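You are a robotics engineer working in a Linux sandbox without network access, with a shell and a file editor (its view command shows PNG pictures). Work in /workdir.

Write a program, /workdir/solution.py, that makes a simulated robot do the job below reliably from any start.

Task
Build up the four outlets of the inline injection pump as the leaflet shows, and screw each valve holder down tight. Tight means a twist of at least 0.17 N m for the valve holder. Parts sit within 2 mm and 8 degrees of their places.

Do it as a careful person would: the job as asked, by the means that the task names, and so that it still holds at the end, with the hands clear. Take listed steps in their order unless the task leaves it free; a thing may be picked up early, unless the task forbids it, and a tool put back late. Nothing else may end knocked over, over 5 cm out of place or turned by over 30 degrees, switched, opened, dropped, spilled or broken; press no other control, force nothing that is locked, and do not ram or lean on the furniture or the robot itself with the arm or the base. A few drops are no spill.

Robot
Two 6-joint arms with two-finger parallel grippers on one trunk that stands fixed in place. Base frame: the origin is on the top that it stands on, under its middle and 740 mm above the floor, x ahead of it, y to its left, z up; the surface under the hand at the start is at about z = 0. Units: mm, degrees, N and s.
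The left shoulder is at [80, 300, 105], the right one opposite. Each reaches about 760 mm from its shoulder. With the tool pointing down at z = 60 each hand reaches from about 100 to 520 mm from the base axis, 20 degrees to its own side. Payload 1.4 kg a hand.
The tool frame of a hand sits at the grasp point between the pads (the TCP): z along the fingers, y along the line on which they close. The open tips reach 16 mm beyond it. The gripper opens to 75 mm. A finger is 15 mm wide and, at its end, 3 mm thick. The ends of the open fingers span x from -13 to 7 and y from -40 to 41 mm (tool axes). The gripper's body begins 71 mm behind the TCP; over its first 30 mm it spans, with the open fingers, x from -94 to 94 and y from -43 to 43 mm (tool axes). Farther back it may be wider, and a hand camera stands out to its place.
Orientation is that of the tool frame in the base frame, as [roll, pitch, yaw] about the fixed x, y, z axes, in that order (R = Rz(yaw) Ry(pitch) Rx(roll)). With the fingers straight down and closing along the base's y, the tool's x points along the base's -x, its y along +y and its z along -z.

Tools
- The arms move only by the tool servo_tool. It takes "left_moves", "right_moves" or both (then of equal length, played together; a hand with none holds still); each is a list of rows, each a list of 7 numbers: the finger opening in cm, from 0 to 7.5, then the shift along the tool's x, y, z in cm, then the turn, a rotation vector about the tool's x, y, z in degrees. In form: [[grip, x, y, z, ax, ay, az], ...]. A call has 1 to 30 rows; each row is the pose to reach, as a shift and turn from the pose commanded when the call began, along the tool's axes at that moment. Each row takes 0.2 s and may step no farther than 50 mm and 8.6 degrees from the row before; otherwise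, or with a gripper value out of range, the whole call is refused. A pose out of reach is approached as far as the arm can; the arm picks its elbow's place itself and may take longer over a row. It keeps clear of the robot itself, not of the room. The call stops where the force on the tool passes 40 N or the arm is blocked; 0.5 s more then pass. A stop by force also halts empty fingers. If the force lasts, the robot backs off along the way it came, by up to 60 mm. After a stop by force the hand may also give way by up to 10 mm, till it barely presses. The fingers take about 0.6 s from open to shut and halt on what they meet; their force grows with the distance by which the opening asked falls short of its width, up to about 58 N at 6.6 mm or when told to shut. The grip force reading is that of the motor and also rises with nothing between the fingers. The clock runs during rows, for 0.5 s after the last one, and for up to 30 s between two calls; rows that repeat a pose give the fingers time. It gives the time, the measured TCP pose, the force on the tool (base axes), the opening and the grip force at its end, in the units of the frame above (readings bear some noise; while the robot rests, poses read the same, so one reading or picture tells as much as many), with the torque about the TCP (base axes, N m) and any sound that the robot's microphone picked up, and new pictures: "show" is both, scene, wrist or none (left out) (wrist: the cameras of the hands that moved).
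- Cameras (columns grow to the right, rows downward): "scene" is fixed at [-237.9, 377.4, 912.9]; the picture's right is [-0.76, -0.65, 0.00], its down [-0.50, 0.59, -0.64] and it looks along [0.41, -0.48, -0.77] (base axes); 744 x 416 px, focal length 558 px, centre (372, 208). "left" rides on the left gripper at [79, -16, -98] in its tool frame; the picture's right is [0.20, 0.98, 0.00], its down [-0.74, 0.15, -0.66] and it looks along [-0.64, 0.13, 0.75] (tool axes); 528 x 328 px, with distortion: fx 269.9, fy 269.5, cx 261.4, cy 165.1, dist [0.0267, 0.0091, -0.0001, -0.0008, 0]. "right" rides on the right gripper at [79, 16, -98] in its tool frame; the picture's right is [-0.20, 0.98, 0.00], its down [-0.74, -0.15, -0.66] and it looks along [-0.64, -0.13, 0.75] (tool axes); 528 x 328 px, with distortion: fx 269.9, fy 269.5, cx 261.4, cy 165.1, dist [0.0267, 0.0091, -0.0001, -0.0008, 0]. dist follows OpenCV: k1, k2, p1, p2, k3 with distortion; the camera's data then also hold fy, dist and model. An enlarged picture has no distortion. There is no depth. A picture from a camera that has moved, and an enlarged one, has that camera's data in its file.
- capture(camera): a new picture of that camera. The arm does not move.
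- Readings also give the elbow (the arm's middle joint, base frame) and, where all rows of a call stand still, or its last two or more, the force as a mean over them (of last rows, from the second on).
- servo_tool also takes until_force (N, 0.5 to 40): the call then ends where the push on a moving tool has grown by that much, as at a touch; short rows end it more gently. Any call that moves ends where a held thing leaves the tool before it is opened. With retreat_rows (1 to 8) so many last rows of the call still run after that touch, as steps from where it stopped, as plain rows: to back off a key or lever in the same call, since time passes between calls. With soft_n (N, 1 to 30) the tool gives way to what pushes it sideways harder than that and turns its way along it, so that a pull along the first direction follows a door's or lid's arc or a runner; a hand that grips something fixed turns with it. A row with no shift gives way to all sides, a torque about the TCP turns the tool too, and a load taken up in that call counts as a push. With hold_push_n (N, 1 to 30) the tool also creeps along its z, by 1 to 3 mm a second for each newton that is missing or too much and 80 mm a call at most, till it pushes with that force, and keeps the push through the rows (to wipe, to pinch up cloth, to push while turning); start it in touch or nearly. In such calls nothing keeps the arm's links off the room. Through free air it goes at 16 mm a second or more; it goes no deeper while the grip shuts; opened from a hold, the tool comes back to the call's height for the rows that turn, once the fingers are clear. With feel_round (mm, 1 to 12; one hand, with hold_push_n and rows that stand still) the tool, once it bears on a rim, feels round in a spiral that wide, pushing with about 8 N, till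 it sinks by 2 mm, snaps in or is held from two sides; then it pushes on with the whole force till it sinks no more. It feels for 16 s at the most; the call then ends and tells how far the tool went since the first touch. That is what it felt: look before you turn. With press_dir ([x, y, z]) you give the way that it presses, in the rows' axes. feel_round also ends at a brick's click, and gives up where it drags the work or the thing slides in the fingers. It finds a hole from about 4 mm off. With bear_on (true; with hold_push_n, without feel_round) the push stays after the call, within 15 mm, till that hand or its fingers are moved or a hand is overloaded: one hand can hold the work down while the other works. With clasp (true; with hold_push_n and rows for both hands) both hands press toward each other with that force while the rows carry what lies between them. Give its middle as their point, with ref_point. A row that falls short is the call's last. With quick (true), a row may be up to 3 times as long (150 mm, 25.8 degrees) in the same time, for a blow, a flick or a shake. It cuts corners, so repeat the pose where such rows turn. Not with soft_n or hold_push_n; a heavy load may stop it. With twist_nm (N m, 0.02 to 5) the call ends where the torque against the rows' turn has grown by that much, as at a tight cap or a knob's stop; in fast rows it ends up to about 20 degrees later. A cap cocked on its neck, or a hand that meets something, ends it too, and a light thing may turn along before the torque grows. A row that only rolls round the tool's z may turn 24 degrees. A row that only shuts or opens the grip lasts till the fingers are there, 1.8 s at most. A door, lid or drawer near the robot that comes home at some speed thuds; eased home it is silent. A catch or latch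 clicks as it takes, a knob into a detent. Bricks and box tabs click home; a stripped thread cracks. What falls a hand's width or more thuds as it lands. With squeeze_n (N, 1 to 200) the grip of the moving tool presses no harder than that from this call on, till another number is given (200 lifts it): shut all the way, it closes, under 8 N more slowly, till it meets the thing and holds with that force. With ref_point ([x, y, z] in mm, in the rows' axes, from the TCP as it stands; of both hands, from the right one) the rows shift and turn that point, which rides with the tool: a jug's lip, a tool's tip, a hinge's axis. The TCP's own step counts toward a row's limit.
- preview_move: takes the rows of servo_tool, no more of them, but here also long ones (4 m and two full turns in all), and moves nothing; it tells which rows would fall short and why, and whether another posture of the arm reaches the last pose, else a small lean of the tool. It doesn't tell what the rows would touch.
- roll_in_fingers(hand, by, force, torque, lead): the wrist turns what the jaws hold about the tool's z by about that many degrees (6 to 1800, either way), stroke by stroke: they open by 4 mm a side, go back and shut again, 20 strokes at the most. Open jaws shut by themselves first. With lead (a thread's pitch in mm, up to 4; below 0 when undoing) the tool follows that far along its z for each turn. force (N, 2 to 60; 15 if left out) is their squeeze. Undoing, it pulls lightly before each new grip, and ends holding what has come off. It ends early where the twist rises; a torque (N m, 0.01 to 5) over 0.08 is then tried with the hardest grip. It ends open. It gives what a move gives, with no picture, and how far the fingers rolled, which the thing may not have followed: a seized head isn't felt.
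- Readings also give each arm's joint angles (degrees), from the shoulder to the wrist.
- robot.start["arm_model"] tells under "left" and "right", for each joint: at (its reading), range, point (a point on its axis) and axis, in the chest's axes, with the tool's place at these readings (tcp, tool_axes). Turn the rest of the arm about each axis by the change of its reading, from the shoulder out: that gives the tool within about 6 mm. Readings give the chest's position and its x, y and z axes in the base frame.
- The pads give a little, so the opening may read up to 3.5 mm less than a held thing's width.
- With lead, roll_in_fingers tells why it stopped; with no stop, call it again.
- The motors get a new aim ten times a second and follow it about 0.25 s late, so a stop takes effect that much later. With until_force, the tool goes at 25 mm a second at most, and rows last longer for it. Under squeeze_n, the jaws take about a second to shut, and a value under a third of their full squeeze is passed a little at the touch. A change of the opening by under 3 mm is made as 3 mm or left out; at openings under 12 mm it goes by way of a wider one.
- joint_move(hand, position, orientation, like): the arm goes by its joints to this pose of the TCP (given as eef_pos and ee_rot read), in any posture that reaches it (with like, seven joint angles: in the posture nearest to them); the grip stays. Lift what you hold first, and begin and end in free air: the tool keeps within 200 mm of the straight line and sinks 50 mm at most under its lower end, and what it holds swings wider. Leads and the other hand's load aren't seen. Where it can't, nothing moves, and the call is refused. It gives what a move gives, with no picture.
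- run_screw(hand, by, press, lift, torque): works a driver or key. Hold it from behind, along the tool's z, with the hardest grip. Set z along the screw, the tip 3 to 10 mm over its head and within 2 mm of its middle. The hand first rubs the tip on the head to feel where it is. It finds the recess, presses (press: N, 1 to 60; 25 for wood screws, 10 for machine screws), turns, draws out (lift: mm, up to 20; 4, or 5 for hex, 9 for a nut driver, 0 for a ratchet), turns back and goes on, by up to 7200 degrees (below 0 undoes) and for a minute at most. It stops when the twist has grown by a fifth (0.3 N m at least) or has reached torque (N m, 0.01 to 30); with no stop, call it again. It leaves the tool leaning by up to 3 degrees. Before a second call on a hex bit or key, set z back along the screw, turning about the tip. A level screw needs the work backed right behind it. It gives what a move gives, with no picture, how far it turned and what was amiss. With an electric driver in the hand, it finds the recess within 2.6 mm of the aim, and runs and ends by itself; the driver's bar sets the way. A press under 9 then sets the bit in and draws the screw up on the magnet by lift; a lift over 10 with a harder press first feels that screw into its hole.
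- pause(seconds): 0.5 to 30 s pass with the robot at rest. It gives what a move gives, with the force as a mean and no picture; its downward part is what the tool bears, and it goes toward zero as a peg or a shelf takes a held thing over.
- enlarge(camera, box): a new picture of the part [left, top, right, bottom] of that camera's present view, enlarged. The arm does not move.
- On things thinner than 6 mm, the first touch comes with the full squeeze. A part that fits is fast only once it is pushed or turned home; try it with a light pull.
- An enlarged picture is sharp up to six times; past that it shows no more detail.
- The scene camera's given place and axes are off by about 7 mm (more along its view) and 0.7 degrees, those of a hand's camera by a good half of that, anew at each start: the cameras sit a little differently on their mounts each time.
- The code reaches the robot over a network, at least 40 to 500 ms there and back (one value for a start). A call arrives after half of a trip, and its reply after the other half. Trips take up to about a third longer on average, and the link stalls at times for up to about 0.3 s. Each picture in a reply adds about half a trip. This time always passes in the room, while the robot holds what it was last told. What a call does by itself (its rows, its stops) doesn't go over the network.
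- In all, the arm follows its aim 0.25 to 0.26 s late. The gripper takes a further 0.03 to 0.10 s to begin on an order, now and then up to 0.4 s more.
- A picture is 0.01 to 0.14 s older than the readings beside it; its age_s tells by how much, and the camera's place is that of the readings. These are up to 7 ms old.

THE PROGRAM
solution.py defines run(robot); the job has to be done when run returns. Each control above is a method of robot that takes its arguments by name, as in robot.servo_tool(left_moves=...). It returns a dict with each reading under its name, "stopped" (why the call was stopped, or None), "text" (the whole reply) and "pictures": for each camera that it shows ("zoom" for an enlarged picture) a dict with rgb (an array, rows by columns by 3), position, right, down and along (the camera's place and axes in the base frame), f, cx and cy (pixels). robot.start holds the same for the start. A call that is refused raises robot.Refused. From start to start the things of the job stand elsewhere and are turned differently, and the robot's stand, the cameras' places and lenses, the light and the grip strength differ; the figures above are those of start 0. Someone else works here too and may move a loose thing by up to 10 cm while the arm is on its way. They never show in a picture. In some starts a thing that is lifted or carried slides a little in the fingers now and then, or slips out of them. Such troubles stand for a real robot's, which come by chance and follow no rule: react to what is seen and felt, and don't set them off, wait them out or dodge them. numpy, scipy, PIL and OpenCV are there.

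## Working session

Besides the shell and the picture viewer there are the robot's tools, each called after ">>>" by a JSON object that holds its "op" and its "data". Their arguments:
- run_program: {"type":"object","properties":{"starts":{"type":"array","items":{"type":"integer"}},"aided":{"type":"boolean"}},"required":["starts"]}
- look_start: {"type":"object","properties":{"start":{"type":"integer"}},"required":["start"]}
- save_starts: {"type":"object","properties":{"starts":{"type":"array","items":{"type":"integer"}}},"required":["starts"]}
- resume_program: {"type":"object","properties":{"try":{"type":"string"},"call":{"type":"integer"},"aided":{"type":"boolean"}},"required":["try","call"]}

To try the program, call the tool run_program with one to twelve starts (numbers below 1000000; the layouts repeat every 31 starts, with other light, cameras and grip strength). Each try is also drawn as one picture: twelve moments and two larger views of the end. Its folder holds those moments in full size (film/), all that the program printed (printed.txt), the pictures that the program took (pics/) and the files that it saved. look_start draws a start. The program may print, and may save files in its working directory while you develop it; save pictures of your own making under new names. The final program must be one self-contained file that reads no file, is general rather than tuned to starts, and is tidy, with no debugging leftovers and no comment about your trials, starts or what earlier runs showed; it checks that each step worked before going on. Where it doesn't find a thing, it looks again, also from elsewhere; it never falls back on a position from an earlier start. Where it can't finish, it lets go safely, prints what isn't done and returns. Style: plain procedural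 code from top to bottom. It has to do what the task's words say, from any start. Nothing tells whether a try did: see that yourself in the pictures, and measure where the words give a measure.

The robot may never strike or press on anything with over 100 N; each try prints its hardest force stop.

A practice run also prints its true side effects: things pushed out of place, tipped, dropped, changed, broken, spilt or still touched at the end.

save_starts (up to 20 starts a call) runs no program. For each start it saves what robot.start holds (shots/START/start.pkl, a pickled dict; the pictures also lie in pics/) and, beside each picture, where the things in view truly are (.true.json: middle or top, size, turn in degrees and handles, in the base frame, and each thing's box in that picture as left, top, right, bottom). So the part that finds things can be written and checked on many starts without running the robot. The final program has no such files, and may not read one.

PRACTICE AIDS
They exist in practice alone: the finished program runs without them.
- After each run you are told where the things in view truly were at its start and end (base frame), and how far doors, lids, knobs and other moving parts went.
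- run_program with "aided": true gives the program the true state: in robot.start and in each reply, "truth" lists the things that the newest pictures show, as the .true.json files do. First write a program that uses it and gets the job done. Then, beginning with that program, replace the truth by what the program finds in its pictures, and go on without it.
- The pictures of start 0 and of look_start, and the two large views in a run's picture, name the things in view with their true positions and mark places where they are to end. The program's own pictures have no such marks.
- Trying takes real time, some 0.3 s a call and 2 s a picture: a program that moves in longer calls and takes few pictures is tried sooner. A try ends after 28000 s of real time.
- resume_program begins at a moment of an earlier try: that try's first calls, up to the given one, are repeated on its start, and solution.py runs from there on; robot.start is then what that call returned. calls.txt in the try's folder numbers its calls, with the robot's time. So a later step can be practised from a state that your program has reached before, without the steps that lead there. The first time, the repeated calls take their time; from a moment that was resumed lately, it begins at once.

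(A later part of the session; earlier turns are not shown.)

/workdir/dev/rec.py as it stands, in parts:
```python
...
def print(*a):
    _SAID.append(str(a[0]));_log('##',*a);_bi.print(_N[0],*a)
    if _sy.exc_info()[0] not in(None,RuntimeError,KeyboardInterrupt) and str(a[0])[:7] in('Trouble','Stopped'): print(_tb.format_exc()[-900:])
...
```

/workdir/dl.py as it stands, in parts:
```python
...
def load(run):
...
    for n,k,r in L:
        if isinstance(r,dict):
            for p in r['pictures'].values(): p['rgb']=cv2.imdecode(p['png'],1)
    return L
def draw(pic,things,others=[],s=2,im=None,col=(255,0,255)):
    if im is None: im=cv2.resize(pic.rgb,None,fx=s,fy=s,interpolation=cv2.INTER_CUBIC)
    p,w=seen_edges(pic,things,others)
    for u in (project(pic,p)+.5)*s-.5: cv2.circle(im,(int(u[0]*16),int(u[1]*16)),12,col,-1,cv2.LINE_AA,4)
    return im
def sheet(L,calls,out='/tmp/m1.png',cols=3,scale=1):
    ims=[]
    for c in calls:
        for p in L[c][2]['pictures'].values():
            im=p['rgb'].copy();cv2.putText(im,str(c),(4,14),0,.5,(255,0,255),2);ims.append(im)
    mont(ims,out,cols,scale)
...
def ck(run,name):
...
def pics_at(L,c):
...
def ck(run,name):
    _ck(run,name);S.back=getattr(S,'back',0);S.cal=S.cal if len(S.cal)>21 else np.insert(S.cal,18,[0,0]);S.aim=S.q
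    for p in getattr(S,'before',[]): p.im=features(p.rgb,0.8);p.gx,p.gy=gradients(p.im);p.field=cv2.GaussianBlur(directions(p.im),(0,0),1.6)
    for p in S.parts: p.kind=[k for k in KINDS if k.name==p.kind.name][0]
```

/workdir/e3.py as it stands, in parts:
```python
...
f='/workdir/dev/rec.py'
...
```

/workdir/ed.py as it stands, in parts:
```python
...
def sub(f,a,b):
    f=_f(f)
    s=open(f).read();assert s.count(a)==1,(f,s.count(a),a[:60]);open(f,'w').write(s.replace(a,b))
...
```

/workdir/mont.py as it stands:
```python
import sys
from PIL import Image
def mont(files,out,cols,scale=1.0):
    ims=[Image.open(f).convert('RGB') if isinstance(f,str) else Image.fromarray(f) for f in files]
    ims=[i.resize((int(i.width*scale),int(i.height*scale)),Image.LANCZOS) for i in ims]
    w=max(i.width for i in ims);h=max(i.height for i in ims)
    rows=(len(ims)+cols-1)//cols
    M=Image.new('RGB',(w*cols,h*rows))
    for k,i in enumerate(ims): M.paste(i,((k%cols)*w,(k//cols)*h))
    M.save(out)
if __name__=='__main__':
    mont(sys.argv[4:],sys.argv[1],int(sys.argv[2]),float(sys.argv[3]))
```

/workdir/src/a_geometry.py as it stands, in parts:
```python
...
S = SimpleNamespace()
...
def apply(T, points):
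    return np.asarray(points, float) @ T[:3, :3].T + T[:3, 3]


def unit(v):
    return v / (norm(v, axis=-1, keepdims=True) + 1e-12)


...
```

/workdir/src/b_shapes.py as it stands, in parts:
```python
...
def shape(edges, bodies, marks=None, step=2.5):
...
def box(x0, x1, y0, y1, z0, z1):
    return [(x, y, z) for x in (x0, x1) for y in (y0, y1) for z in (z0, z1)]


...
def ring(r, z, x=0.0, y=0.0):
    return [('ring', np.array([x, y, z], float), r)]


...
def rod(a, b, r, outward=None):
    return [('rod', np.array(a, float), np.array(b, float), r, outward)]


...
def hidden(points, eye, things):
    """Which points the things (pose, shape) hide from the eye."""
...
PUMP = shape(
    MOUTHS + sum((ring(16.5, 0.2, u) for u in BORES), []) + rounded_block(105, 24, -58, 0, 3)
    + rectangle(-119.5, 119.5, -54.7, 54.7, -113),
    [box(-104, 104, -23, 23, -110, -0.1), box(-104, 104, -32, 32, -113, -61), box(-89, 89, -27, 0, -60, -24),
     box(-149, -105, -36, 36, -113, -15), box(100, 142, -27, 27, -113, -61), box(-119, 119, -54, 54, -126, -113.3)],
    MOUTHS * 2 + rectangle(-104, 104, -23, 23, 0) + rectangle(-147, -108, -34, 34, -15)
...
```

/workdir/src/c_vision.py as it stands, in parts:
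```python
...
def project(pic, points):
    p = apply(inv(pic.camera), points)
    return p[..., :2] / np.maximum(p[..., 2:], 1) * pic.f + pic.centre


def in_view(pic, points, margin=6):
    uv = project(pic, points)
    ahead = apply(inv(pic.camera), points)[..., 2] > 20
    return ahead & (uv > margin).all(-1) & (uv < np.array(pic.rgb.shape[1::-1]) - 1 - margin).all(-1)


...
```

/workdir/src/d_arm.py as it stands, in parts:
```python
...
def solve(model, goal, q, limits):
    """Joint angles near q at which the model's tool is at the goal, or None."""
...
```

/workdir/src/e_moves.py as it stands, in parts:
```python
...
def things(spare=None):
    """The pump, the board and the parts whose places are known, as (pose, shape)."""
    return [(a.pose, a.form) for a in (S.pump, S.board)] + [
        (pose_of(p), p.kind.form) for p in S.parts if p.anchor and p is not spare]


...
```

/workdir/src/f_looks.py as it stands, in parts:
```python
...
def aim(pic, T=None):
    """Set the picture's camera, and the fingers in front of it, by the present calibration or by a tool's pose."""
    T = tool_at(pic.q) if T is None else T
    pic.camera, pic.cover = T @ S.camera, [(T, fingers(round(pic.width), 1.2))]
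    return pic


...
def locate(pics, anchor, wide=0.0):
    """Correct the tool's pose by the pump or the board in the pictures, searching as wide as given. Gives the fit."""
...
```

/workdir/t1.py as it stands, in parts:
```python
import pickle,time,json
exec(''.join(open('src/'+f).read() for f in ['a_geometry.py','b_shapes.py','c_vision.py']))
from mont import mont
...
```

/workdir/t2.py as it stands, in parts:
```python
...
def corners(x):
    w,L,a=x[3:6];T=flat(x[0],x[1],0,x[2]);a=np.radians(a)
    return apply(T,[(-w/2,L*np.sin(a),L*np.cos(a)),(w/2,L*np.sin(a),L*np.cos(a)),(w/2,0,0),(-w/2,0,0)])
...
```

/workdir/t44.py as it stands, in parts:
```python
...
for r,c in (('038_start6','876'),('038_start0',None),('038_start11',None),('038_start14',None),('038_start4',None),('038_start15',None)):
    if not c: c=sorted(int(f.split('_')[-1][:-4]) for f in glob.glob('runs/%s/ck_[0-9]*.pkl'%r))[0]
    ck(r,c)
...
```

```bash
cd /workdir && cat src/j_search.py; cat dev/rec.py; cat mk.sh rs.sh py.sh dl.py summ.py ed.py
```

```text
# ---------------------------------------------------------------- searching for parts

ANY_LEAN = (20, 40, 60, 75, 100, 120, 140, 160)


def lowest(k, T):
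    return apply(T, k.form.corners)[:, 2].min()


def resting(k, lean, heading):
    """The pose of a part that leans so, with its middle over the origin and its lowest point at height 0."""
    T = flat(0, 0, 0, heading) @ pose(turn=(0, lean, 0)) @ pose((0, 0, -k.height / 2))
    return shifted(T, -lowest(k, T))


def floor_under(points):
    """The height of the top that lies under each point."""
    heights = np.zeros(len(points))
    for anchor in (S.pump, S.board):
        p = apply(inv(anchor.pose), points)
        for planes in anchor.form.solids:
            walls, top = planes[np.abs(planes[:, 2]) < 0.1], planes[planes[:, 2].argmax()]
            inside = (p @ walls[:, :3].T + walls[:, 3]).max(1) < 0
            heights = np.maximum(heights, inside * (anchor.pose[2, 3] - top[3]))
    return heights


@functools.cache
def view_from(n, angle):
    """What shows of the n-th kind of part to an eye in its x-z plane, at an angle to its axis."""
    form = KINDS[n].form
    eye = form.middle + apply(pose(turn=(0, angle, 0)), (0, 0, 190))
    points, ways = outline(form.edges, 1.0, eye)
    shown = ~hidden(points, eye, [(np.eye(4), form)])
    return points[shown], ways[shown]


def matches(pic, part, point):
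    """Poses near the point at which the part's outline matches the picture, with their scores: for each top there
    and each lean, the best few."""
    k, cell, found = part.kind, 0.8, []
    n, size = [other is k for other in KINDS].index(True), int(k.form.radius * 1.5 / cell)
    shifts, eye = grid((0, 0), (22, 22), cell, 0), pic.camera[:3, 3]
    floor = floor_under((point + shifts).reshape(-1, 3)).reshape(shifts.shape[:2])
    for z, lean in itertools.product(np.unique(floor), k.rests + ANY_LEAN[:4 if k.reversible else 8]):
        poses = [pose((*point[:2], z)) @ resting(k, lean, heading)
                 for heading in range(0, 360, 360 if lean % 180 == 0 else 10 if 30 < lean < 150 else 30)]
        middle, scores = middle_of(k, poses[0]), []
        field = edge_field([pic], grid(middle, np.full(2, (len(floor) // 2 + size) * cell), cell, middle[2]), cell)
        for T in poses:
            x, y, up = apply(inv(T), eye) - k.form.middle
            points, ways = view_from(n, round(np.degrees(np.arctan2(np.hypot(x, y), up)) / 5) * 5)
            a, b = (apply(T @ flat(0, 0, 0, np.degrees(np.arctan2(y, x))), p) - eye for p in (points, points + 0.1 * ways))
            a, b = (eye + p * (middle[2] - eye[2]) / p[:, 2:] for p in (a, b))
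            scores.append(match(field, (a - middle) / cell, b - a, size) / len(a))
        scores = np.array(scores) * cv2.dilate((floor == z).astype('u1'), np.ones((17, 17))) * (floor <= z)
        for _ in range(6 if lean in k.rests else 1):
            m, i, j = np.unravel_index(scores.argmax(), scores.shape)
            found.append((scores[m, i, j], pose(shifts[i, j]) @ poses[m]))
            scores[:, norm(shifts - shifts[i, j], axis=2) < 5] = 0
    return found


def likeness(im, k, sheen=0.45):
    """From 0 to 1 for each pixel: how much it has the colour of that kind of part, which may shine so much brighter."""
    off = im - S.beige - k.colour
    off[..., 0] /= np.where(off[..., 0] > 0, sheen, 0.45)
    return np.exp(-0.5 * ((off / (1, 0.17, 0.09)) ** 2).sum(-1)).astype('f4')


def core(k, T):
    """Points inside a part at pose T."""
    return apply(T, k.form.middle + np.vstack([(k.form.corners - k.form.middle) * (0.8, 0.8, s) for s in (0.85, 0.4)]))


def plausible(pics, part, T):
    """From 0 to 1: whether there is room for the part at pose T, and a picture shows its colour, or glare, there."""
    points, best = core(part.kind, T), 0
    holes = [bore(i)[:2, 3] for i in range(4)] + [apply(S.board.pose, (KINDS[0].home[0], v, 0))[:2] for v in COLUMNS]
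    in_hole = norm(holes - middle_of(part.kind, T)[:2], axis=1).min() < 2.5
    if not in_hole and np.mean(distances(points, things(part)[1:] + [(flat(0, 0), TABLE)]) < -1) > 0.15:
        return 0.0
    for pic in pics:
        seen = colours(pic, points[shows(pic, points, things(part)) > 0])
        glare = seen[:, 0] > S.beige[0] + 0.2
        best = max(best, np.maximum(likeness(seen, part.kind, 0.8), 0.3 * glare).sum() / (len(seen) + 5))
    return min(1.0, best / 0.35)


def lined_up(pics, part, T):
    """Copies of the pictures with their cameras turned, as far as they are in doubt, so that they show the part at
    pose T. Also the level shift of the part that would do the same on the whole."""
    middle, copies, shifts = middle_of(part.kind, T), [], []
    doubts = np.minimum([pic.doubt + distances(middle[None], things()[:2], 200)[0] / 100 for pic in pics], 2.6)
    for pic, doubt in zip(pics, doubts):
        motion = align(pic, [(T, part.kind.form)], things(part), doubt)
        copies.append(SimpleNamespace(**{**vars(pic), 'camera': inv(motion) @ pic.camera}))
        shifts.append(apply(motion, middle) - middle)
    return copies, pose(np.average(shifts, 0, doubts ** -2) * (1, 1, 0))


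def judge(pics, part, T):
    """How well the part at pose T matches the pictures, each of which may be a little off, in outline and colour."""
    singly = [refit([pic], part, T, (1, 1, 1, 0.3, 0.3, 2), (1.2, 0.8, 0.6, 0.4)) for pic in pics]
    edges = sum(found.score * found.count for found in singly) / (sum(found.count for found in singly) + 20)
    return edges * plausible(pics, part, T)


def propped(part, T):
    """Whether the part at pose T has something to rest on at both sides of its middle."""
    form = part.kind.form
    skin = apply(T, form.middle + np.vstack([(form.corners - form.middle) * (1, 1, s) for s in (1, 0.6, 0.2)]))
    touching = skin[distances(skin, things(part) + [(flat(0, 0), TABLE)]) < 1.3] - middle_of(part.kind, T)
    along = touching[:, :2] @ unit(T[:2, 2])
    return (along < 0).any() and (along > 0).any()


def fit_loose(pics, part, T):
    """Fit a part from pose T on. If it does not rest on a flat top there, its lean is free and it counts for less."""
    k, leaning = part.kind, min(abs(lean_of(T) - rest) for rest in part.kind.rests) > 1
    sigma = (3, 3, 3, 10, 10, 10) if leaning else (3, 3, 0.3, 0.2, 0.2, 10)
    pics, shift = lined_up(pics, part, T)
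    starts = [T @ flat(0, 0, 0, spin) for spin in ((0, 15, 30, 45) if k.form is HOLDER else (0,))]
    found = max((refit(pics, part, shifted(P, lowest(k, T) - lowest(k, P)), sigma, (2.5, 2, 1.5, 1.5, 1, 1, 0.7))
                 for P in starts), key=lambda found: found.score)
    found.score = judge(pics, part, found.pose) - leaning * (0.06 if propped(part, shift @ found.pose) else 0.15)
    found.pose = shift @ found.pose
    return found


def identify(pics, part, point):
    """The best fit of the part to near pictures of the place about the point."""
    k = part.kind
    starts = [bore(i, z) for i in range(4) if kind_due(i) is k for z in k.gates + (k.seat,)]
    starts += [S.board.pose @ flat(k.home[0], v, k.home[1]) for v in COLUMNS if k.home]
    starts = [T for T in starts if norm(T[:2, 3] - point[:2]) < 22]
    for pic in pics:
        poses = [T for _, T in ranked((-score * plausible([pic], part, T), T) for score, T in matches(pic, part, point))]
        starts += poses[:4] + [T for T in poses[4:] if min(abs(lean_of(T) - rest) for rest in k.rests) < 1][:2]
    return max((fit_loose(pics, part, T) for T in starts), key=lambda found: found.score)


def kind_due(i):
    """The kind of part that goes into bore i next."""
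    return (KINDS + [None])[sum(p.bore == i for p in S.parts)]


def examine(point):
    """Look closely, from two sides, whether a missing part is near the point. If so, note it and give it."""
    views = views_of(point + grid((0, 0), (12, 12), 12, 4).reshape(-1, 3), 2, (165, 200, 260), things() + furniture(), 2.6)
    if not views:
        return None
    pics = [view[1] for view in register(views, point)]
    part, found = max(((part, identify(pics, part, point)) for part in {p.kind.name: p for p in missing()}.values()),
                      key=lambda entry: entry[1].score)
    if found.score < 0.38:
        return None
    k = part.kind
    put(part, found.pose)
    for i in range(4):
        x, y, z = (inv(bore(i, k.seat)) @ found.pose)[:3, 3]
        if kind_due(i) is k and np.hypot(x, y) < 3 and -5 < z < (13 if k.form is WASHER else k.play):
            seat(part, i)
            part.place = flat(BORES[i], 0, k.seat + z * (k.form is HOLDER), yaw_of(inv(bore(i)) @ found.pose))
    return part


def missing():
    return [p for p in S.parts if not p.anchor and p is not S.held]


def silhouettes(pic, parts):
    """A mask of the picture, a little wider than the parts (pose, shape) that stand out from their tops."""
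    mask = np.zeros(pic.rgb.shape[:2], 'u1')
    for T, form in parts:
        corners = apply(T, form.middle + 1.15 * (form.corners - form.middle))
        if in_view(pic, corners[0], -60) and corners[:, 2].max() > floor_under(T[None, :3, 3])[0]:
            cv2.fillConvexPoly(mask, cv2.convexHull(project(pic, corners).astype('i4')), 1)
    return mask


def likelihood(pics, k, places):
    """For each place, how much the pictures show something new there that has the colour of that kind of part."""
    total, count = 0, 0.2
    for pic in pics:
        new = likeness(pic.im, k) * pic.changed * (1 - silhouettes(pic, things()[2:]))
        weight = shows(pic, places, things() + furniture())
        total += weight * sample(cv2.GaussianBlur(new, (0, 0), 5), project(pic, places).reshape(2, -1, 2)).ravel()
        count += weight
    return total / count


def search(pics, searched=()):
    """Examine the likeliest places for the missing parts, apart from those that pictures already searched show well."""
    cells = CELLS[(norm(CELLS - foot_of(S.arm), axis=2) < 560) & (CELLS[..., 0] > -40)]
    cells = cells[distances(cells + (0, 0, 4), furniture()) > 10]
    cells[:, 2] = floor_under(cells)
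    for k in KINDS:
        places, in_vain = np.vstack([cells + (0, 0, z) for z in (min(k.height, 8), min(k.height + 8, 26))]), 0
        open_to_doubt = np.ones(len(places))
        for pic in searched if any(p.kind is k and p.place is not None for p in missing()) else ():
            open_to_doubt *= (1 - shows(pic, places, things() + furniture())) ** 3
        while in_vain < 5 and any(p.kind is k for p in missing()):
            for point in S.in_vain:
                open_to_doubt[norm(places[:, :2] - point[:2], axis=1) < 20] = 0
            heat = likelihood(pics, k, places) * open_to_doubt
            if heat.max() < 0.05:
                break
            point = places[heat.argmax()]
            if not examine(point):
                S.in_vain.append(point)
                in_vain += 1


def look_again():
    """New pictures from the postures of the survey. Marked in them is what has changed, and where parts stood then."""
    pics = []
    for before in S.before:
        way = route(before.q, 75)
        if way:
            follow(way, 75, show='wrist')
            pics += register([pictures()], before.camera[:3, 3])[0]
            pics[-1].changed = changes(pics[-1], before) | silhouettes(pics[-1], S.at_first)
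    return pics


def take_stock(point):
    """After a trouble at the point: see whether the loose parts are in their places, and find those that are not."""
    pics = look_again()
    for part in [p for p in S.parts if p.anchor and p.bore is None]:
        T = pose_of(part)
        clear = [pic for pic in pics if shows(pic, apply(T, [(0, 0, part.kind.height)]), things(part))[0] > 0.3]
        if clear and max(judge([pic], part, T) for pic in lined_up(clear, part, T)[0]) < 0.35:
            part.anchor = None
            examine(middle_of(part.kind, T))
    search(pics)
    for centre in (point, *apply(S.pump.pose, [(0, 90, 0), (0, -90, 0)]), S.board.pose[:3, 3]):
        if missing():
            area = grid(centre, (140, 140), 20, 0).reshape(-1, 3)
            views = views_of(area + np.outer(floor_under(area) + 5, (0, 0, 1)), 3, (220, 300), things()[:2] + furniture())
            search([view[0] for view in register(views, centre)], pics)



# ======== practice-only recording wrapper
import sys as _sy, pickle as _pk, time as _tm, traceback as _tb, os as _os, builtins as _bi, glob as _gl
np.set_printoptions(suppress=True,linewidth=200)
_LOG=[];_N=[0];_OUT=[None];_HOOK=globals().get('_HOOK',[]);_RESUME=globals().get('_RESUME')
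_T0=[_tm.time()];_SAID=[];_LIMIT=globals().get('_LIMIT',3600);_TROUBLES=globals().get('_TROUBLES',5)
def _log(*a):
    if _OUT[0] is None: _OUT[0]=open('detail.txt','w')
    _bi.print('%4d'%_N[0],*a,file=_OUT[0],flush=True)
def print(*a):
    _SAID.append(str(a[0]));_log('##',*a);_bi.print(_N[0],*a)
    if _sy.exc_info()[0] not in(None,RuntimeError,KeyboardInterrupt) and str(a[0])[:7] in('Trouble','Stopped'): print(_tb.format_exc()[-900:])
def _pack(r):
    d=dict(r);d['pictures']={c:{**{k:v for k,v in p.items() if k!='rgb'},'png':cv2.imencode('.png',np.asarray(p['rgb']),[16,1])[1]} for c,p in r.get('pictures',{}).items()};return d
class _Rec:
    def __init__(s,r): s.r=r;s.start=r.start;s.Refused=r.Refused;_LOG.extend([('skip',{},'')]*_N[0]);_LOG.append(('start',{},_pack(r.start)))
    def __getattr__(s,n):
        f=getattr(s.r,n)
        def g(**k):
            for h in _HOOK: k=h(n,k) or k
            if _tm.time()-_T0[0]>_LIMIT or sum(l.startswith('Trouble') for l in _SAID)>_TROUBLES: raise KeyboardInterrupt('dev limit')
            try: r=f(**k)
            except s.Refused as e: _log('REFUSED',n,e);raise
            _LOG.append((n,k,_pack(r)));_N[0]+=1
            if r.get('stopped'): _log('   [stopped: %s]'%r['stopped'])
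            if n=='servo_tool' and any(w in r['text'] for w in('thud','crack','click')): _log('   [sound]',[l for l in r['text'].split(chr(10)) if any(w in l for w in('thud','crack','click'))])
            return r
        return g
def _ps(T): return '(%.1f %.1f %.1f lean %.0f head %.0f)'%(*T[:3,3],lean_of(T),np.degrees(np.arctan2(T[1,2],T[0,2])) if lean_of(T)>2 else yaw_of(T))
_ST=[]
def _trace(name,before=None,after=None):
    f=globals()[name]
    def g(*a,**k):
        if before: before(*a,**k)
        _ST.append(name);t=_tm.process_time()
        try: r=f(*a,**k)
        finally: _ST.pop()
        if after: after(r,_tm.process_time()-t,*a,**k)
        return r
    globals()[name]=g
def _tilt(h): return round(np.degrees(np.arctan2(h[0,2],-h[2,2])))
def _traces():
    _trace('advance',lambda:_save('%d'%_N[0]))
    _trace('recover',lambda p:(setattr(S,'_at',p),_save('%d'%_N[0]),delattr(S,'_at'),_log('RECOVER',p.round())))
    _trace('survey',None,lambda r,t:_log('survey',S.cal.round(1),_ps(S.pump.pose),_ps(S.board.pose),'cpu %.0f'%t))
    for n in('grip_for_bore','grip_to_set_aside'): _trace(n,None,lambda r,t,p,i='-':_log('PLAN',p.kind.name,'bore',i,_ps(pose_of(p)),r and('tilt',_tilt(r[1]),'yaw',round(yaw_of(r[0])),r[2]),'cpu %.1f'%t))
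    _trace('washer_height',None,lambda r,t,*a:_log('    washer height',r))
    _trace('measure');_trace('locate',None,lambda r,t,pics,a,w=0:(not r.good or w or norm(r.x[:3])>2) and 'register' not in _ST and ('measure' not in _ST or w<4 and r.count>150) and 'locate_nearer' not in _ST and _log('     locate',a.name,w,r.x.round(1),round(r.score,2),r.count))
    _trace('refit',None,lambda r,t,pics,p,*a:_ST and _ST[-1] in('watch','sits') and _log('   ',_ST[-1],r.x.round(1),round(r.score,2),r.count,*(('err',untwist(inv(S._goal())@tool()).round(1)) if _ST[-1]=='watch' else())))
    _trace('watch');_trace('register');_trace('locate_nearer')
    _trace('take',lambda p,turn,hold,w:setattr(S,'_goal',lambda:pose_of(p)@turn@hold),lambda r,t,p,turn,hold,w:_log('  taken',untwist(hold@inv(S.hold)).round(1),S.width))
    _trace('fit',None,lambda r,t,*a:_ST and _ST[-1]=='check_hold' and a[4][0]<1 and setattr(S,'_h',(r.x.round(1),round(r.score,2))))
    _trace('check_hold',lambda p:setattr(S,'_old',S.hold),lambda r,t,p:S._old is not S.hold and _log('    HOLD CHANGED',untwist(S._old@inv(S.hold)).round(1),*S._h))
    _trace('foot_in_bore',None,lambda r,t,i:_log('    foot',r.round(1),'held',*S._h,S.reply[S.arm.hand+'_force'],S.width))
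    _trace('sits',None,lambda r,t,p:_log('  SITS' if r else '  NOT SITTING',p.kind.name,p.bore,'clock',S.reply['clock']))
    _trace('stir',lambda *a,**k:_log('    stir'))
    _trace('tap',lambda *a:print('tap'))
    _trace('set_aside',lambda:print('set aside',S.held.kind.name,_tilt(S.hold)))
    _trace('turn_holder',None,lambda r,t,i,h,z,a,**k:_log('    turn',round(a),np.round(r,1),'Mz',twist_felt(),S.reply[S.arm.hand+'_force'],S.width))
    _trace('watch_holder',None,lambda r,t,*a,**k:_log('   holder',np.round(r,1)))
    _trace('screw',None,lambda r,t,p:_log('  TIGHT',p.bore,S.reply['clock']))
    _trace('identify',None,lambda r,t,pics,p,c:_log('    identify',p.kind.name,_ps(r.pose),round(r.score,2),'cpu %.1f'%t))
    _trace('examine',lambda c:(setattr(S,'_pt',c),_save('e%d'%_N[0]),_log('  examine',c.round())),lambda r,t,c:(_log if 'survey' in _ST else print)('examined',c.round(),r and (r.kind.name,_ps(pose_of(r)),r.bore)))
    _trace('search',None,lambda r,t,pics,*a:_log('  searched',len(pics),'cpu %.1f'%t,'missing',[p.kind.name for p in missing()]))
    _trace('look_again',None,lambda r,t:_log('  looked again',len(r),'of',len(S.before)))
_run=run
def run(robot):
    t=_T0[0]=_tm.time();_traces()
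    try:
        if _RESUME:
            _N[0]=_RESUME[1];_restore(_Rec(robot),*_RESUME)
            if '_resumed' in globals(): _resumed()
            else:
                if hasattr(S,'_at'):
                    try: recover(vars(S).pop('_at'))
                    except RuntimeError as e: print('Trouble',e)
                build();withdraw()
        else: _run(_Rec(robot))
    except KeyboardInterrupt: print('dev limit')
    except BaseException: print(_tb.format_exc()[-900:])
    print('clock',S.reply['clock'],'pics',sum(len(r['pictures']) for _,_,r in _LOG if isinstance(r,dict)),'real s',round(_tm.time()-t),'cpu',round(_tm.process_time()))
    _pk.dump(_LOG,open('log.pkl','wb'))
_NAMES=('PUMP','BOARD','BARREL','VALVE','WASHER','SPRING','HOLDER')
class _P(_pk.Pickler):
    def persistent_id(s,o):
        if o is getattr(S,'robot',None): return 'robot'
        if isinstance(o,SimpleNamespace):
            for n in _NAMES:
                if o is globals()[n]: return n
            for i,k in enumerate(KINDS):
                if o is k: return 'K%d'%i
class _U(_pk.Unpickler):
    def persistent_load(s,n): return None if n=='robot' else KINDS[int(n[1])] if n[0]=='K' else globals()[n]
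def _save(name):
    slim=[SimpleNamespace(**{k:v for k,v in vars(p).items() if k not in('im','gx','gy','field')}) for p in getattr(S,'before',[])]
    _P(open('ck_%s.pkl'%name,'wb')).dump({**vars(S),'before':slim,'reply':None,'_goal':None,'_n':_N[0]});_log('ck')
def _restore(robot,run,name):
    d=_U(open(sorted(_gl.glob('/workdir/runs/%s*/ck_%s.pkl'%(run,name)),key=len)[0],'rb')).load();vars(S).update({'in_vain':[],'at_first':[],'back':0,'last_seen':None,'knocked':False,**d});S.cal=S.cal if len(S.cal)>21 else np.insert(S.cal,18,[0,0]);S.robot=robot;note(robot.start);S.aim=d.get('aim',S.q)
    for p in S.parts: p.tries=getattr(p,'tries',0);p.done=getattr(p,'done',p.bore is not None)
    for p in S.before+[S.lens]: p.im=features(p.rgb,0.8);p.gx,p.gy=gradients(p.im);p.field=cv2.GaussianBlur(directions(p.im),(0,0),1.6);p.doubt=2.6
#!/bin/bash
# mk.sh [extra files]  -> solution.py with the practice wrapper
cd /workdir; cat src/[a-y]_*.py "$@" dev/rec.py > solution.py; python3 -m py_compile solution.py && wc -l solution.py
#!/bin/bash
# rs.sh run call [extra python]  -> solution.py that resumes from that checkpoint
cd /workdir; printf "\n\n_RESUME=('$1',$2)\n$3\n" > /tmp/res.py; ./mk.sh /tmp/res.py
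#!/bin/bash
cd /workdir; PYTHONPATH=$PYTHONPATH:/workdir python3 "$@"
import pickle,glob,time,sys
exec(''.join(open(f).read() for f in sorted(glob.glob('/workdir/src/[a-y]_*.py'))))
from mont import mont
np.set_printoptions(linewidth=200,suppress=True)
def load(run):
    L=pickle.load(open(sorted(glob.glob('/workdir/runs/%s*/log.pkl'%run),key=len)[0],'rb'))
    for n,k,r in L:
        if isinstance(r,dict):
            for p in r['pictures'].values(): p['rgb']=cv2.imdecode(p['png'],1)
    return L
def draw(pic,things,others=[],s=2,im=None,col=(255,0,255)):
    if im is None: im=cv2.resize(pic.rgb,None,fx=s,fy=s,interpolation=cv2.INTER_CUBIC)
    p,w=seen_edges(pic,things,others)
    for u in (project(pic,p)+.5)*s-.5: cv2.circle(im,(int(u[0]*16),int(u[1]*16)),12,col,-1,cv2.LINE_AA,4)
    return im
def sheet(L,calls,out='/tmp/m1.png',cols=3,scale=1):
    ims=[]
    for c in calls:
        for p in L[c][2]['pictures'].values():
            im=p['rgb'].copy();cv2.putText(im,str(c),(4,14),0,.5,(255,0,255),2);ims.append(im)
    mont(ims,out,cols,scale)
def track(L,show=None):
    begin(SimpleNamespace(start=L[0][2]));C=reading();out=[]
    for i,(n,k,r) in enumerate(L):
        if n!='servo_tool' or isinstance(r,str) or 'right_moves' not in k: continue
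        q0=S.q;note(r);rows=np.array(k['right_moves']);path=[C@twist(x[1:]*(10,10,10,1,1,1)) for x in rows];C=path[-1]
        if r['stopped']: C=reading()
        qs=[];q=q0
        for P in path:
            z=solve(chain,P,q,S.arm.limits+[[-20],[20]]);q=q if z is None else z;qs.append(q)
        out.append((i,q0,np.array(qs),S.q))
        if show and i in show: print(i,len(rows),r['clock'],reading()[:3,3],'e',(reading()[:3,3]-C[:3,3]).round(1),'dq',(S.q-qs[-1]).round(2),'last',(qs[-1]-qs[max(-len(qs),-6)]).round(2),r['right_force'],r['right_width'],r['right_grip_force'],(r['stopped'] or '')[:40])
    return out
class _U(pickle.Unpickler):
    def persistent_load(s,n): return None if n=='robot' else KINDS[int(n[1])] if n[0]=='K' else globals()[n]
def ck(run,name):
    vars(S).update(_U(open(sorted(glob.glob('/workdir/runs/%s*/ck_%s.pkl'%(run,name)),key=len)[0],'rb')).load())
def pics_at(L,c):
    "hand pictures of call c (a move with show) and of the enlargements that follow"
    k=c
    while 'right_eef_pos' not in L[k][2]: k-=1
    note(L[k][2]);out=[]
    for j in range(c,len(L)):
        if j>c and L[j][0] not in('enlarge','capture'): break
        for n,p in L[j][2]['pictures'].items():
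            if n=='right' or n=='zoom' and L[j][1]['camera']=='right': out.append(hand_picture(p,S.q,S.width))
    return out
_ck=ck
def ck(run,name):
    _ck(run,name);S.back=getattr(S,'back',0);S.cal=S.cal if len(S.cal)>21 else np.insert(S.cal,18,[0,0]);S.aim=S.q
    for p in getattr(S,'before',[]): p.im=features(p.rgb,0.8);p.gx,p.gy=gradients(p.im);p.field=cv2.GaussianBlur(directions(p.im),(0,0),1.6)
    for p in S.parts: p.kind=[k for k in KINDS if k.name==p.kind.name][0]
import sys,re,glob
for run in sys.argv[1:]:
  for f in sorted(glob.glob('/workdir/runs/%s*/detail.txt'%run)):
    print(f);cur=None;n=0
    def flush():
        if cur: print('  ',cur['call'],cur['what'],'| watch',cur['w'],'| feet',cur['f'],'| turns',cur['t'],'|',' '.join(cur['x']))
    for l in open(f):
        c=l.split()[0]
        if 'PLAN' in l and 'None' not in l:
            flush();m=re.search(r"PLAN \w+ (\w+) bore (\S+).*'tilt', (-?\d+).*cpu (\S+)",l);cur=dict(call=c,what='%s b%s t%s cpu%s'%m.groups(),w=0,f=0,t=0,x=[])
        elif not cur: continue
        elif ' watch [' in l: cur['w']+=1
        elif ' foot [' in l: cur['f']+=1
        elif ' turn ' in l: cur['t']+=1
        elif ' sits [' in l: v=re.search(r'\[(.*)\] (\S+)',l);cur['x'].append('z%s/%s'%(v[1].split()[2],v[2]))
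        elif 'washer height' in l: cur['x'].append('wh'+l.split()[-1])
        elif 'NOT SIT' in l: cur['x'].append('NOT')
        elif 'TIGHT' in l: cur['x'].append('TIGHT')
        elif 'HOLD CH' in l: cur['x'].append('hold')
        elif '##' in l or 'sound' in l or 'REFUSED' in l: cur['x'].append('<'+l.strip().split('##')[-1][:70]+'>')
    flush()
def _f(f): return f if '/' in f else '/workdir/src/'+f+('' if f.endswith('.py') else '.py')
def sub(f,a,b):
    f=_f(f)
    s=open(f).read();assert s.count(a)==1,(f,s.count(a),a[:60]);open(f,'w').write(s.replace(a,b))
def redo(f,name,new):
    "replace the top-level function name by new text ('' removes it)"
    import re
    f=_f(f)
    s=open(f).read();m=re.search(r'^(@[^\n]*\n)?def %s\(.*?(?=^\S|\Z)'%name,s,re.S|re.M);assert m,name
    open(f,'w').write(s[:m.start()]+(new.strip('\n')+'\n\n\n' if new else '')+s[m.end():])
```

```bash
cd /workdir && ls runs | tail -12; ls runs/038*14* | head -20; cat > t48.py <<'E'
from dl import *
L=load('038_start14')
for c in (830,831,832,838,839,911,912): print(c,L[c][0],{k:v for k,v in L[c][1].items() if 'moves' not in k},list(L[c][2]['pictures']))
sheet(L,[831,832,839,912],cols=2)
E
./py.sh t48.py; grep -n "ck$" runs/038_start14*/detail.txt | tail -22 | tr '\n' ' '
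```

```text
036_start13
036_start14
036_start4
037_start14
038_start0
038_start11
038_start14
038_start15
038_start2
038_start3
038_start4
038_start6
calls.txt
ck_1001.pkl
ck_1011.pkl
ck_1016.pkl
ck_1026.pkl
ck_1037.pkl
ck_1047.pkl
ck_1059.pkl
ck_1069.pkl
ck_1074.pkl
ck_115.pkl
ck_118.pkl
ck_160.pkl
ck_163.pkl
ck_193.pkl
ck_196.pkl
ck_231.pkl
ck_234.pkl
ck_268.pkl
ck_272.pkl
830 servo_tool {} []
831 servo_tool {'show': 'wrist'} ['right']
832 enlarge {'camera': 'right', 'box': [157.8990650026871, 36.32306843327947, 360.9759880796102, 162.4769145871256]} ['zoom']
838 capture {'camera': 'right'} ['right']
839 enlarge {'camera': 'right', 'box': [161.4562566464087, 80.12713737880242, 364.5331797233318, 206.28098353264855]} ['zoom']
911 servo_tool {'show': 'wrist'} ['right']
912 enlarge {'camera': 'right', 'box': [160.1979118676407, 33.86397542725985, 363.2748349445638, 160.017821581106]} ['zoom']
293: 949 ck 295: 951 ck 299: 959 ck 303: 964 ck 305: 966 ck 309: 974 ck 314: 986 ck 316: 988 ck 320: 996 ck 324:1001 ck 326:1003 ck 330:1011 ck 334:1016 ck 336:1018 ck 340:1026 ck 345:1037 ck 347:1039 ck 351:1047 ck 356:1059 ck 358:1061 ck 362:1069 ck 366:1074 ck 
```

View /tmp/m1.png

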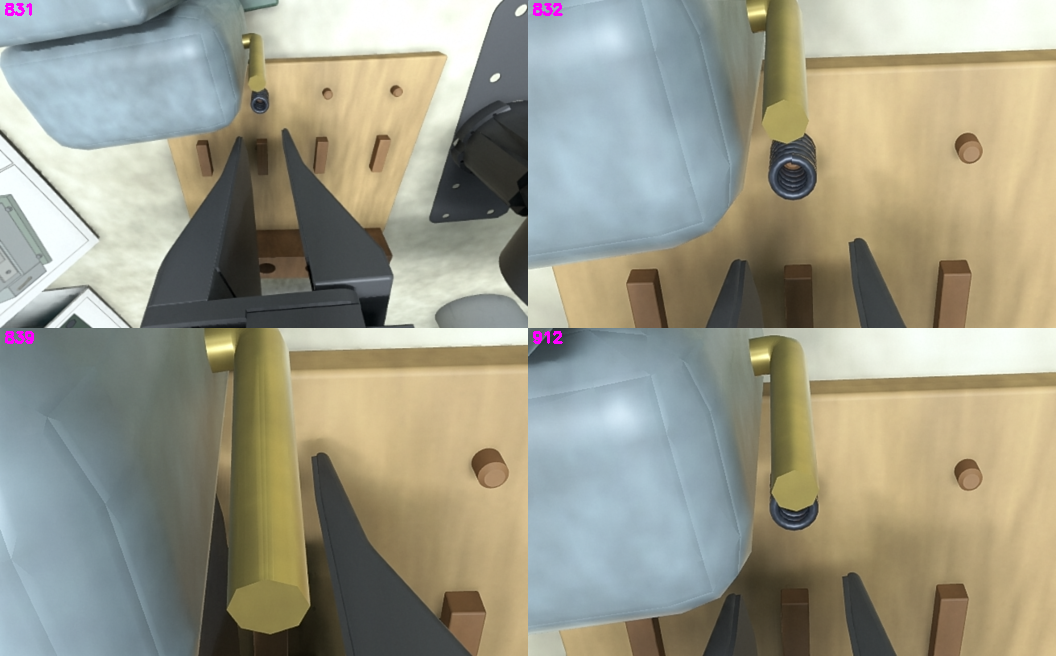

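```bash
cd /workdir && ls runs/038_start14*/ck_8* ; cat > t48.py <<'E'
from dl import *
import dl
L=load('038_start14')
names=sorted(int(f.split('ck_')[1][:-4]) for f in glob.glob('runs/038_start14*/ck_[0-9]*.pkl'))
n=max(x for x in names if x<831);ck('038_start14',str(n))
obs={831:[(257,119),(247,15),(232,13)],838:[(268,279),(255,16),(212,22)],911:[(266,162),(262,24),(228,26)]}
rays=[[],[],[]];P=[]
for c,uvs in obs.items():
    S.fix=np.eye(4);pics=pics_at(L,c);f=locate(pics,S.board);print(c,f.score,f.x.round(1))
    pic=pics[1];P.append(pics)
    C=inv(S.pump.pose)@pic.camera;print('eye',C[:3,3].round(1))
    for k,uv in enumerate(uvs): rays[k].append((C[:3,3],C[:3,:3]@unit(np.r_[(np.array(uv)-pic.centre)/pic.f,1])))
for r in rays:
    A=sum(np.eye(3)-np.outer(d,d) for o,d in r);b=sum((np.eye(3)-np.outer(d,d))@o for o,d in r);x=np.linalg.solve(A,b);print(x.round(1),[norm(np.cross(x-o,d)).round(1) for o,d in r])
E
./py.sh t48.py
```

```text
runs/038_start14/ck_820.pkl
runs/038_start14/ck_824.pkl
runs/038_start14/ck_839.pkl
runs/038_start14/ck_849.pkl
runs/038_start14/ck_860.pkl
runs/038_start14/ck_870.pkl
831 0.8282871302180149 [ 0.3  0.2 -0.   0.1 -0.1 -0. ]
eye [-98.7 -49.7  63.3]
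838 0.4029984003850105 [ 0.8  0.7  0.6  0.2 -0.2  0.2]
eye [-96.8 -47.5  13.7]
911 0.6067432991346908 [ 0.3  0.7  0.2  0.2 -0.1  0.2]
eye [-90.  -47.1  57.6]
[-129.9  -42.3  -23.6] [np.float64(0.4), np.float64(0.1), np.float64(0.5)]
[-126.1  -41.6  -64.5] [np.float64(0.7), np.float64(0.1), np.float64(0.8)]
[-124.5  -37.7  -60.4] [np.float64(1.2), np.float64(0.6), np.float64(0.7)]
```

```bash
cd /workdir && cat > t49.py <<'E'
from dl import *
ims=[]
LEV=shape(rod((-126,-41.8,-64),(-130,-42.2,-23.6),3.5)+ring(3.5,-23.6,-130,-42.2),[])
for s in (0,2,3,4,6,11,14,15):
    run='038_start%d'%s
    names=sorted(int(f.split('ck_')[1][:-4]) for f in glob.glob('runs/%s/ck_[0-9]*.pkl'%run))
    ck(run,str(names[0]));S.fix=np.eye(4)
    p=apply(S.pump.pose,(-128,-42,-40))
    best=sorted(S.before,key=lambda pic:-(in_view(pic,p[None],30)[0] and not hidden(p[None],pic.camera[:3,3],things()[:1]+pic.cover)[0])/norm(pic.camera[:3,3]-p))[:2]
    for pic in best:
        S.fix=np.eye(4);aim(pic);pic.doubt=2.6;locate([pic],S.pump)
        im=draw(pic,[(S.pump.pose,LEV)],s=4);u=(project(pic,p)*4).astype(int).clip(130,[528*4-130,328*4-130]);im=im[u[1]-130:u[1]+130,u[0]-130:u[0]+130].copy();cv2.putText(im,str(s),(4,14),0,.5,(255,0,0),2);ims.append(im)
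mont(ims,'/tmp/m1.png',4,1)
E
./py.sh t49.py
```

```text
Traceback (most recent call last):
  File "/workdir/t49.py", line 9, in <module>
    best=sorted(S.before,key=lambda pic:-(in_view(pic,p[None],30)[0] and not hidden(p[None],pic.camera[:3,3],things()[:1]+pic.cover)[0])/norm(pic.camera[:3,3]-p))[:2]
         ~~~~~~^^^^^^^^^^^^^^^^^^^^^^^^^^^^^^^^^^^^^^^^^^^^^^^^^^^^^^^^^^^^^^^^^^^^^^^^^^^^^^^^^^^^^^^^^^^^^^^^^^^^^^^^^^^^^^^^^^^^^^^^^^^^^^^^^^^^^^^^^^^^^^^^^^^
  File "/workdir/t49.py", line 9, in <lambda>
    best=sorted(S.before,key=lambda pic:-(in_view(pic,p[None],30)[0] and not hidden(p[None],pic.camera[:3,3],things()[:1]+pic.cover)[0])/norm(pic.camera[:3,3]-p))[:2]
                                        ^^^^^^^^^^^^^^^^^^^^^^^^^^^^^^^^^^^^^^^^^^^^^^^^^^^^^^^^^^^^^^^^^^^^^^^^^^^^^^^^^^^^^^^^^^^^^^^^
TypeError: The numpy boolean negative, the `-` operator, is not supported, use the `~` operator or the logical_not function instead.
```

View /tmp/m1.png

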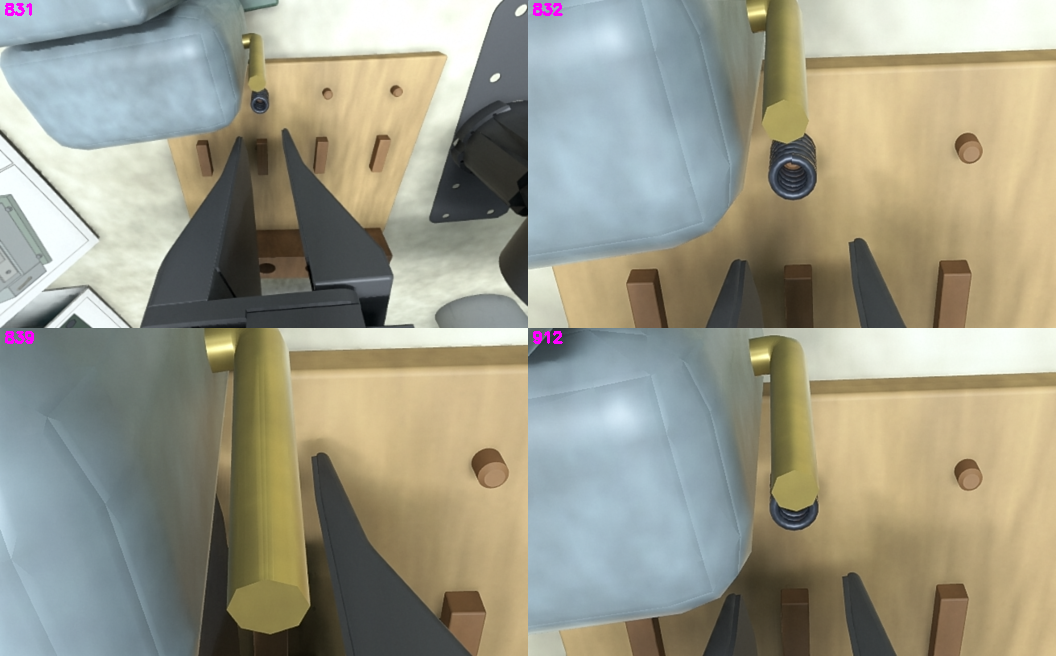

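```bash
cd /workdir && sed -i 's/key=lambda pic:-(in_view/key=lambda pic:-1.0*(in_view/' t49.py && ./py.sh t49.py
```

```text
(no output)
```

View /tmp/m1.png

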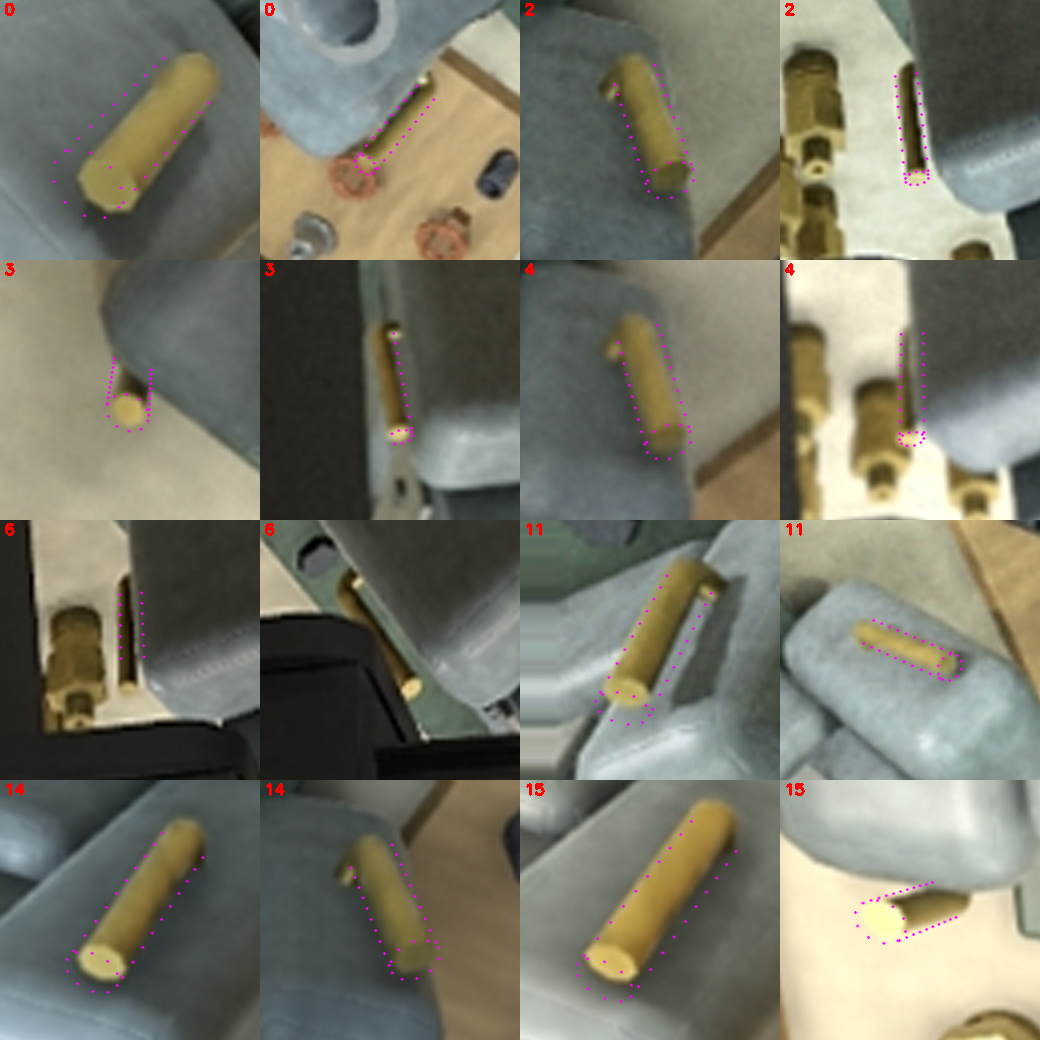

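```bash
cd /workdir && python3 - <<'E'
from ed import *
sub('b_shapes',"""     box(-149, -105, -36, 36, -113, -15), box(100, 142, -27, 27, -113, -61), box(-119, 119, -54, 54, -126, -113.3)],""",
"""     box(-149, -105, -36, 36, -113, -15), box(-134, -122, -46, -38, -68, -24), box(100, 142, -27, 27, -113, -61),
     box(-119, 119, -54, 54, -126, -113.3)],""")
E
cat > t50.py <<'E'
from dl import *
ims=[]
for s in (0,11,14):
    run='038_start%d'%s
    names=sorted(int(f.split('ck_')[1][:-4]) for f in glob.glob('runs/%s/ck_[0-9]*.pkl'%run))
    ck(run,str(names[0]));S.fix=np.eye(4)
    pts=apply(S.pump.pose,PUMP.corners)
    best=sorted(S.before,key=lambda pic:-(in_view(pic,pts,5)&~hidden(pts,pic.camera[:3,3],pic.cover)).sum())[:2]
    for pic in best:
        S.fix=np.eye(4);aim(pic);pic.doubt=2.6;locate([pic],S.pump)
        im=pic.rgb.copy()
        for b in PUMP.corners.reshape(-1,8,3):
            uv=project(pic,apply(S.pump.pose,b))
            cv2.polylines(im,[cv2.convexHull((uv*16).astype('i4'))],True,(255,0,255),1,cv2.LINE_AA,4)
        ims.append(im)
mont(ims,'/tmp/m1.png',2,1.3)
E
./py.sh t50.py
```

```text
(no output)
```

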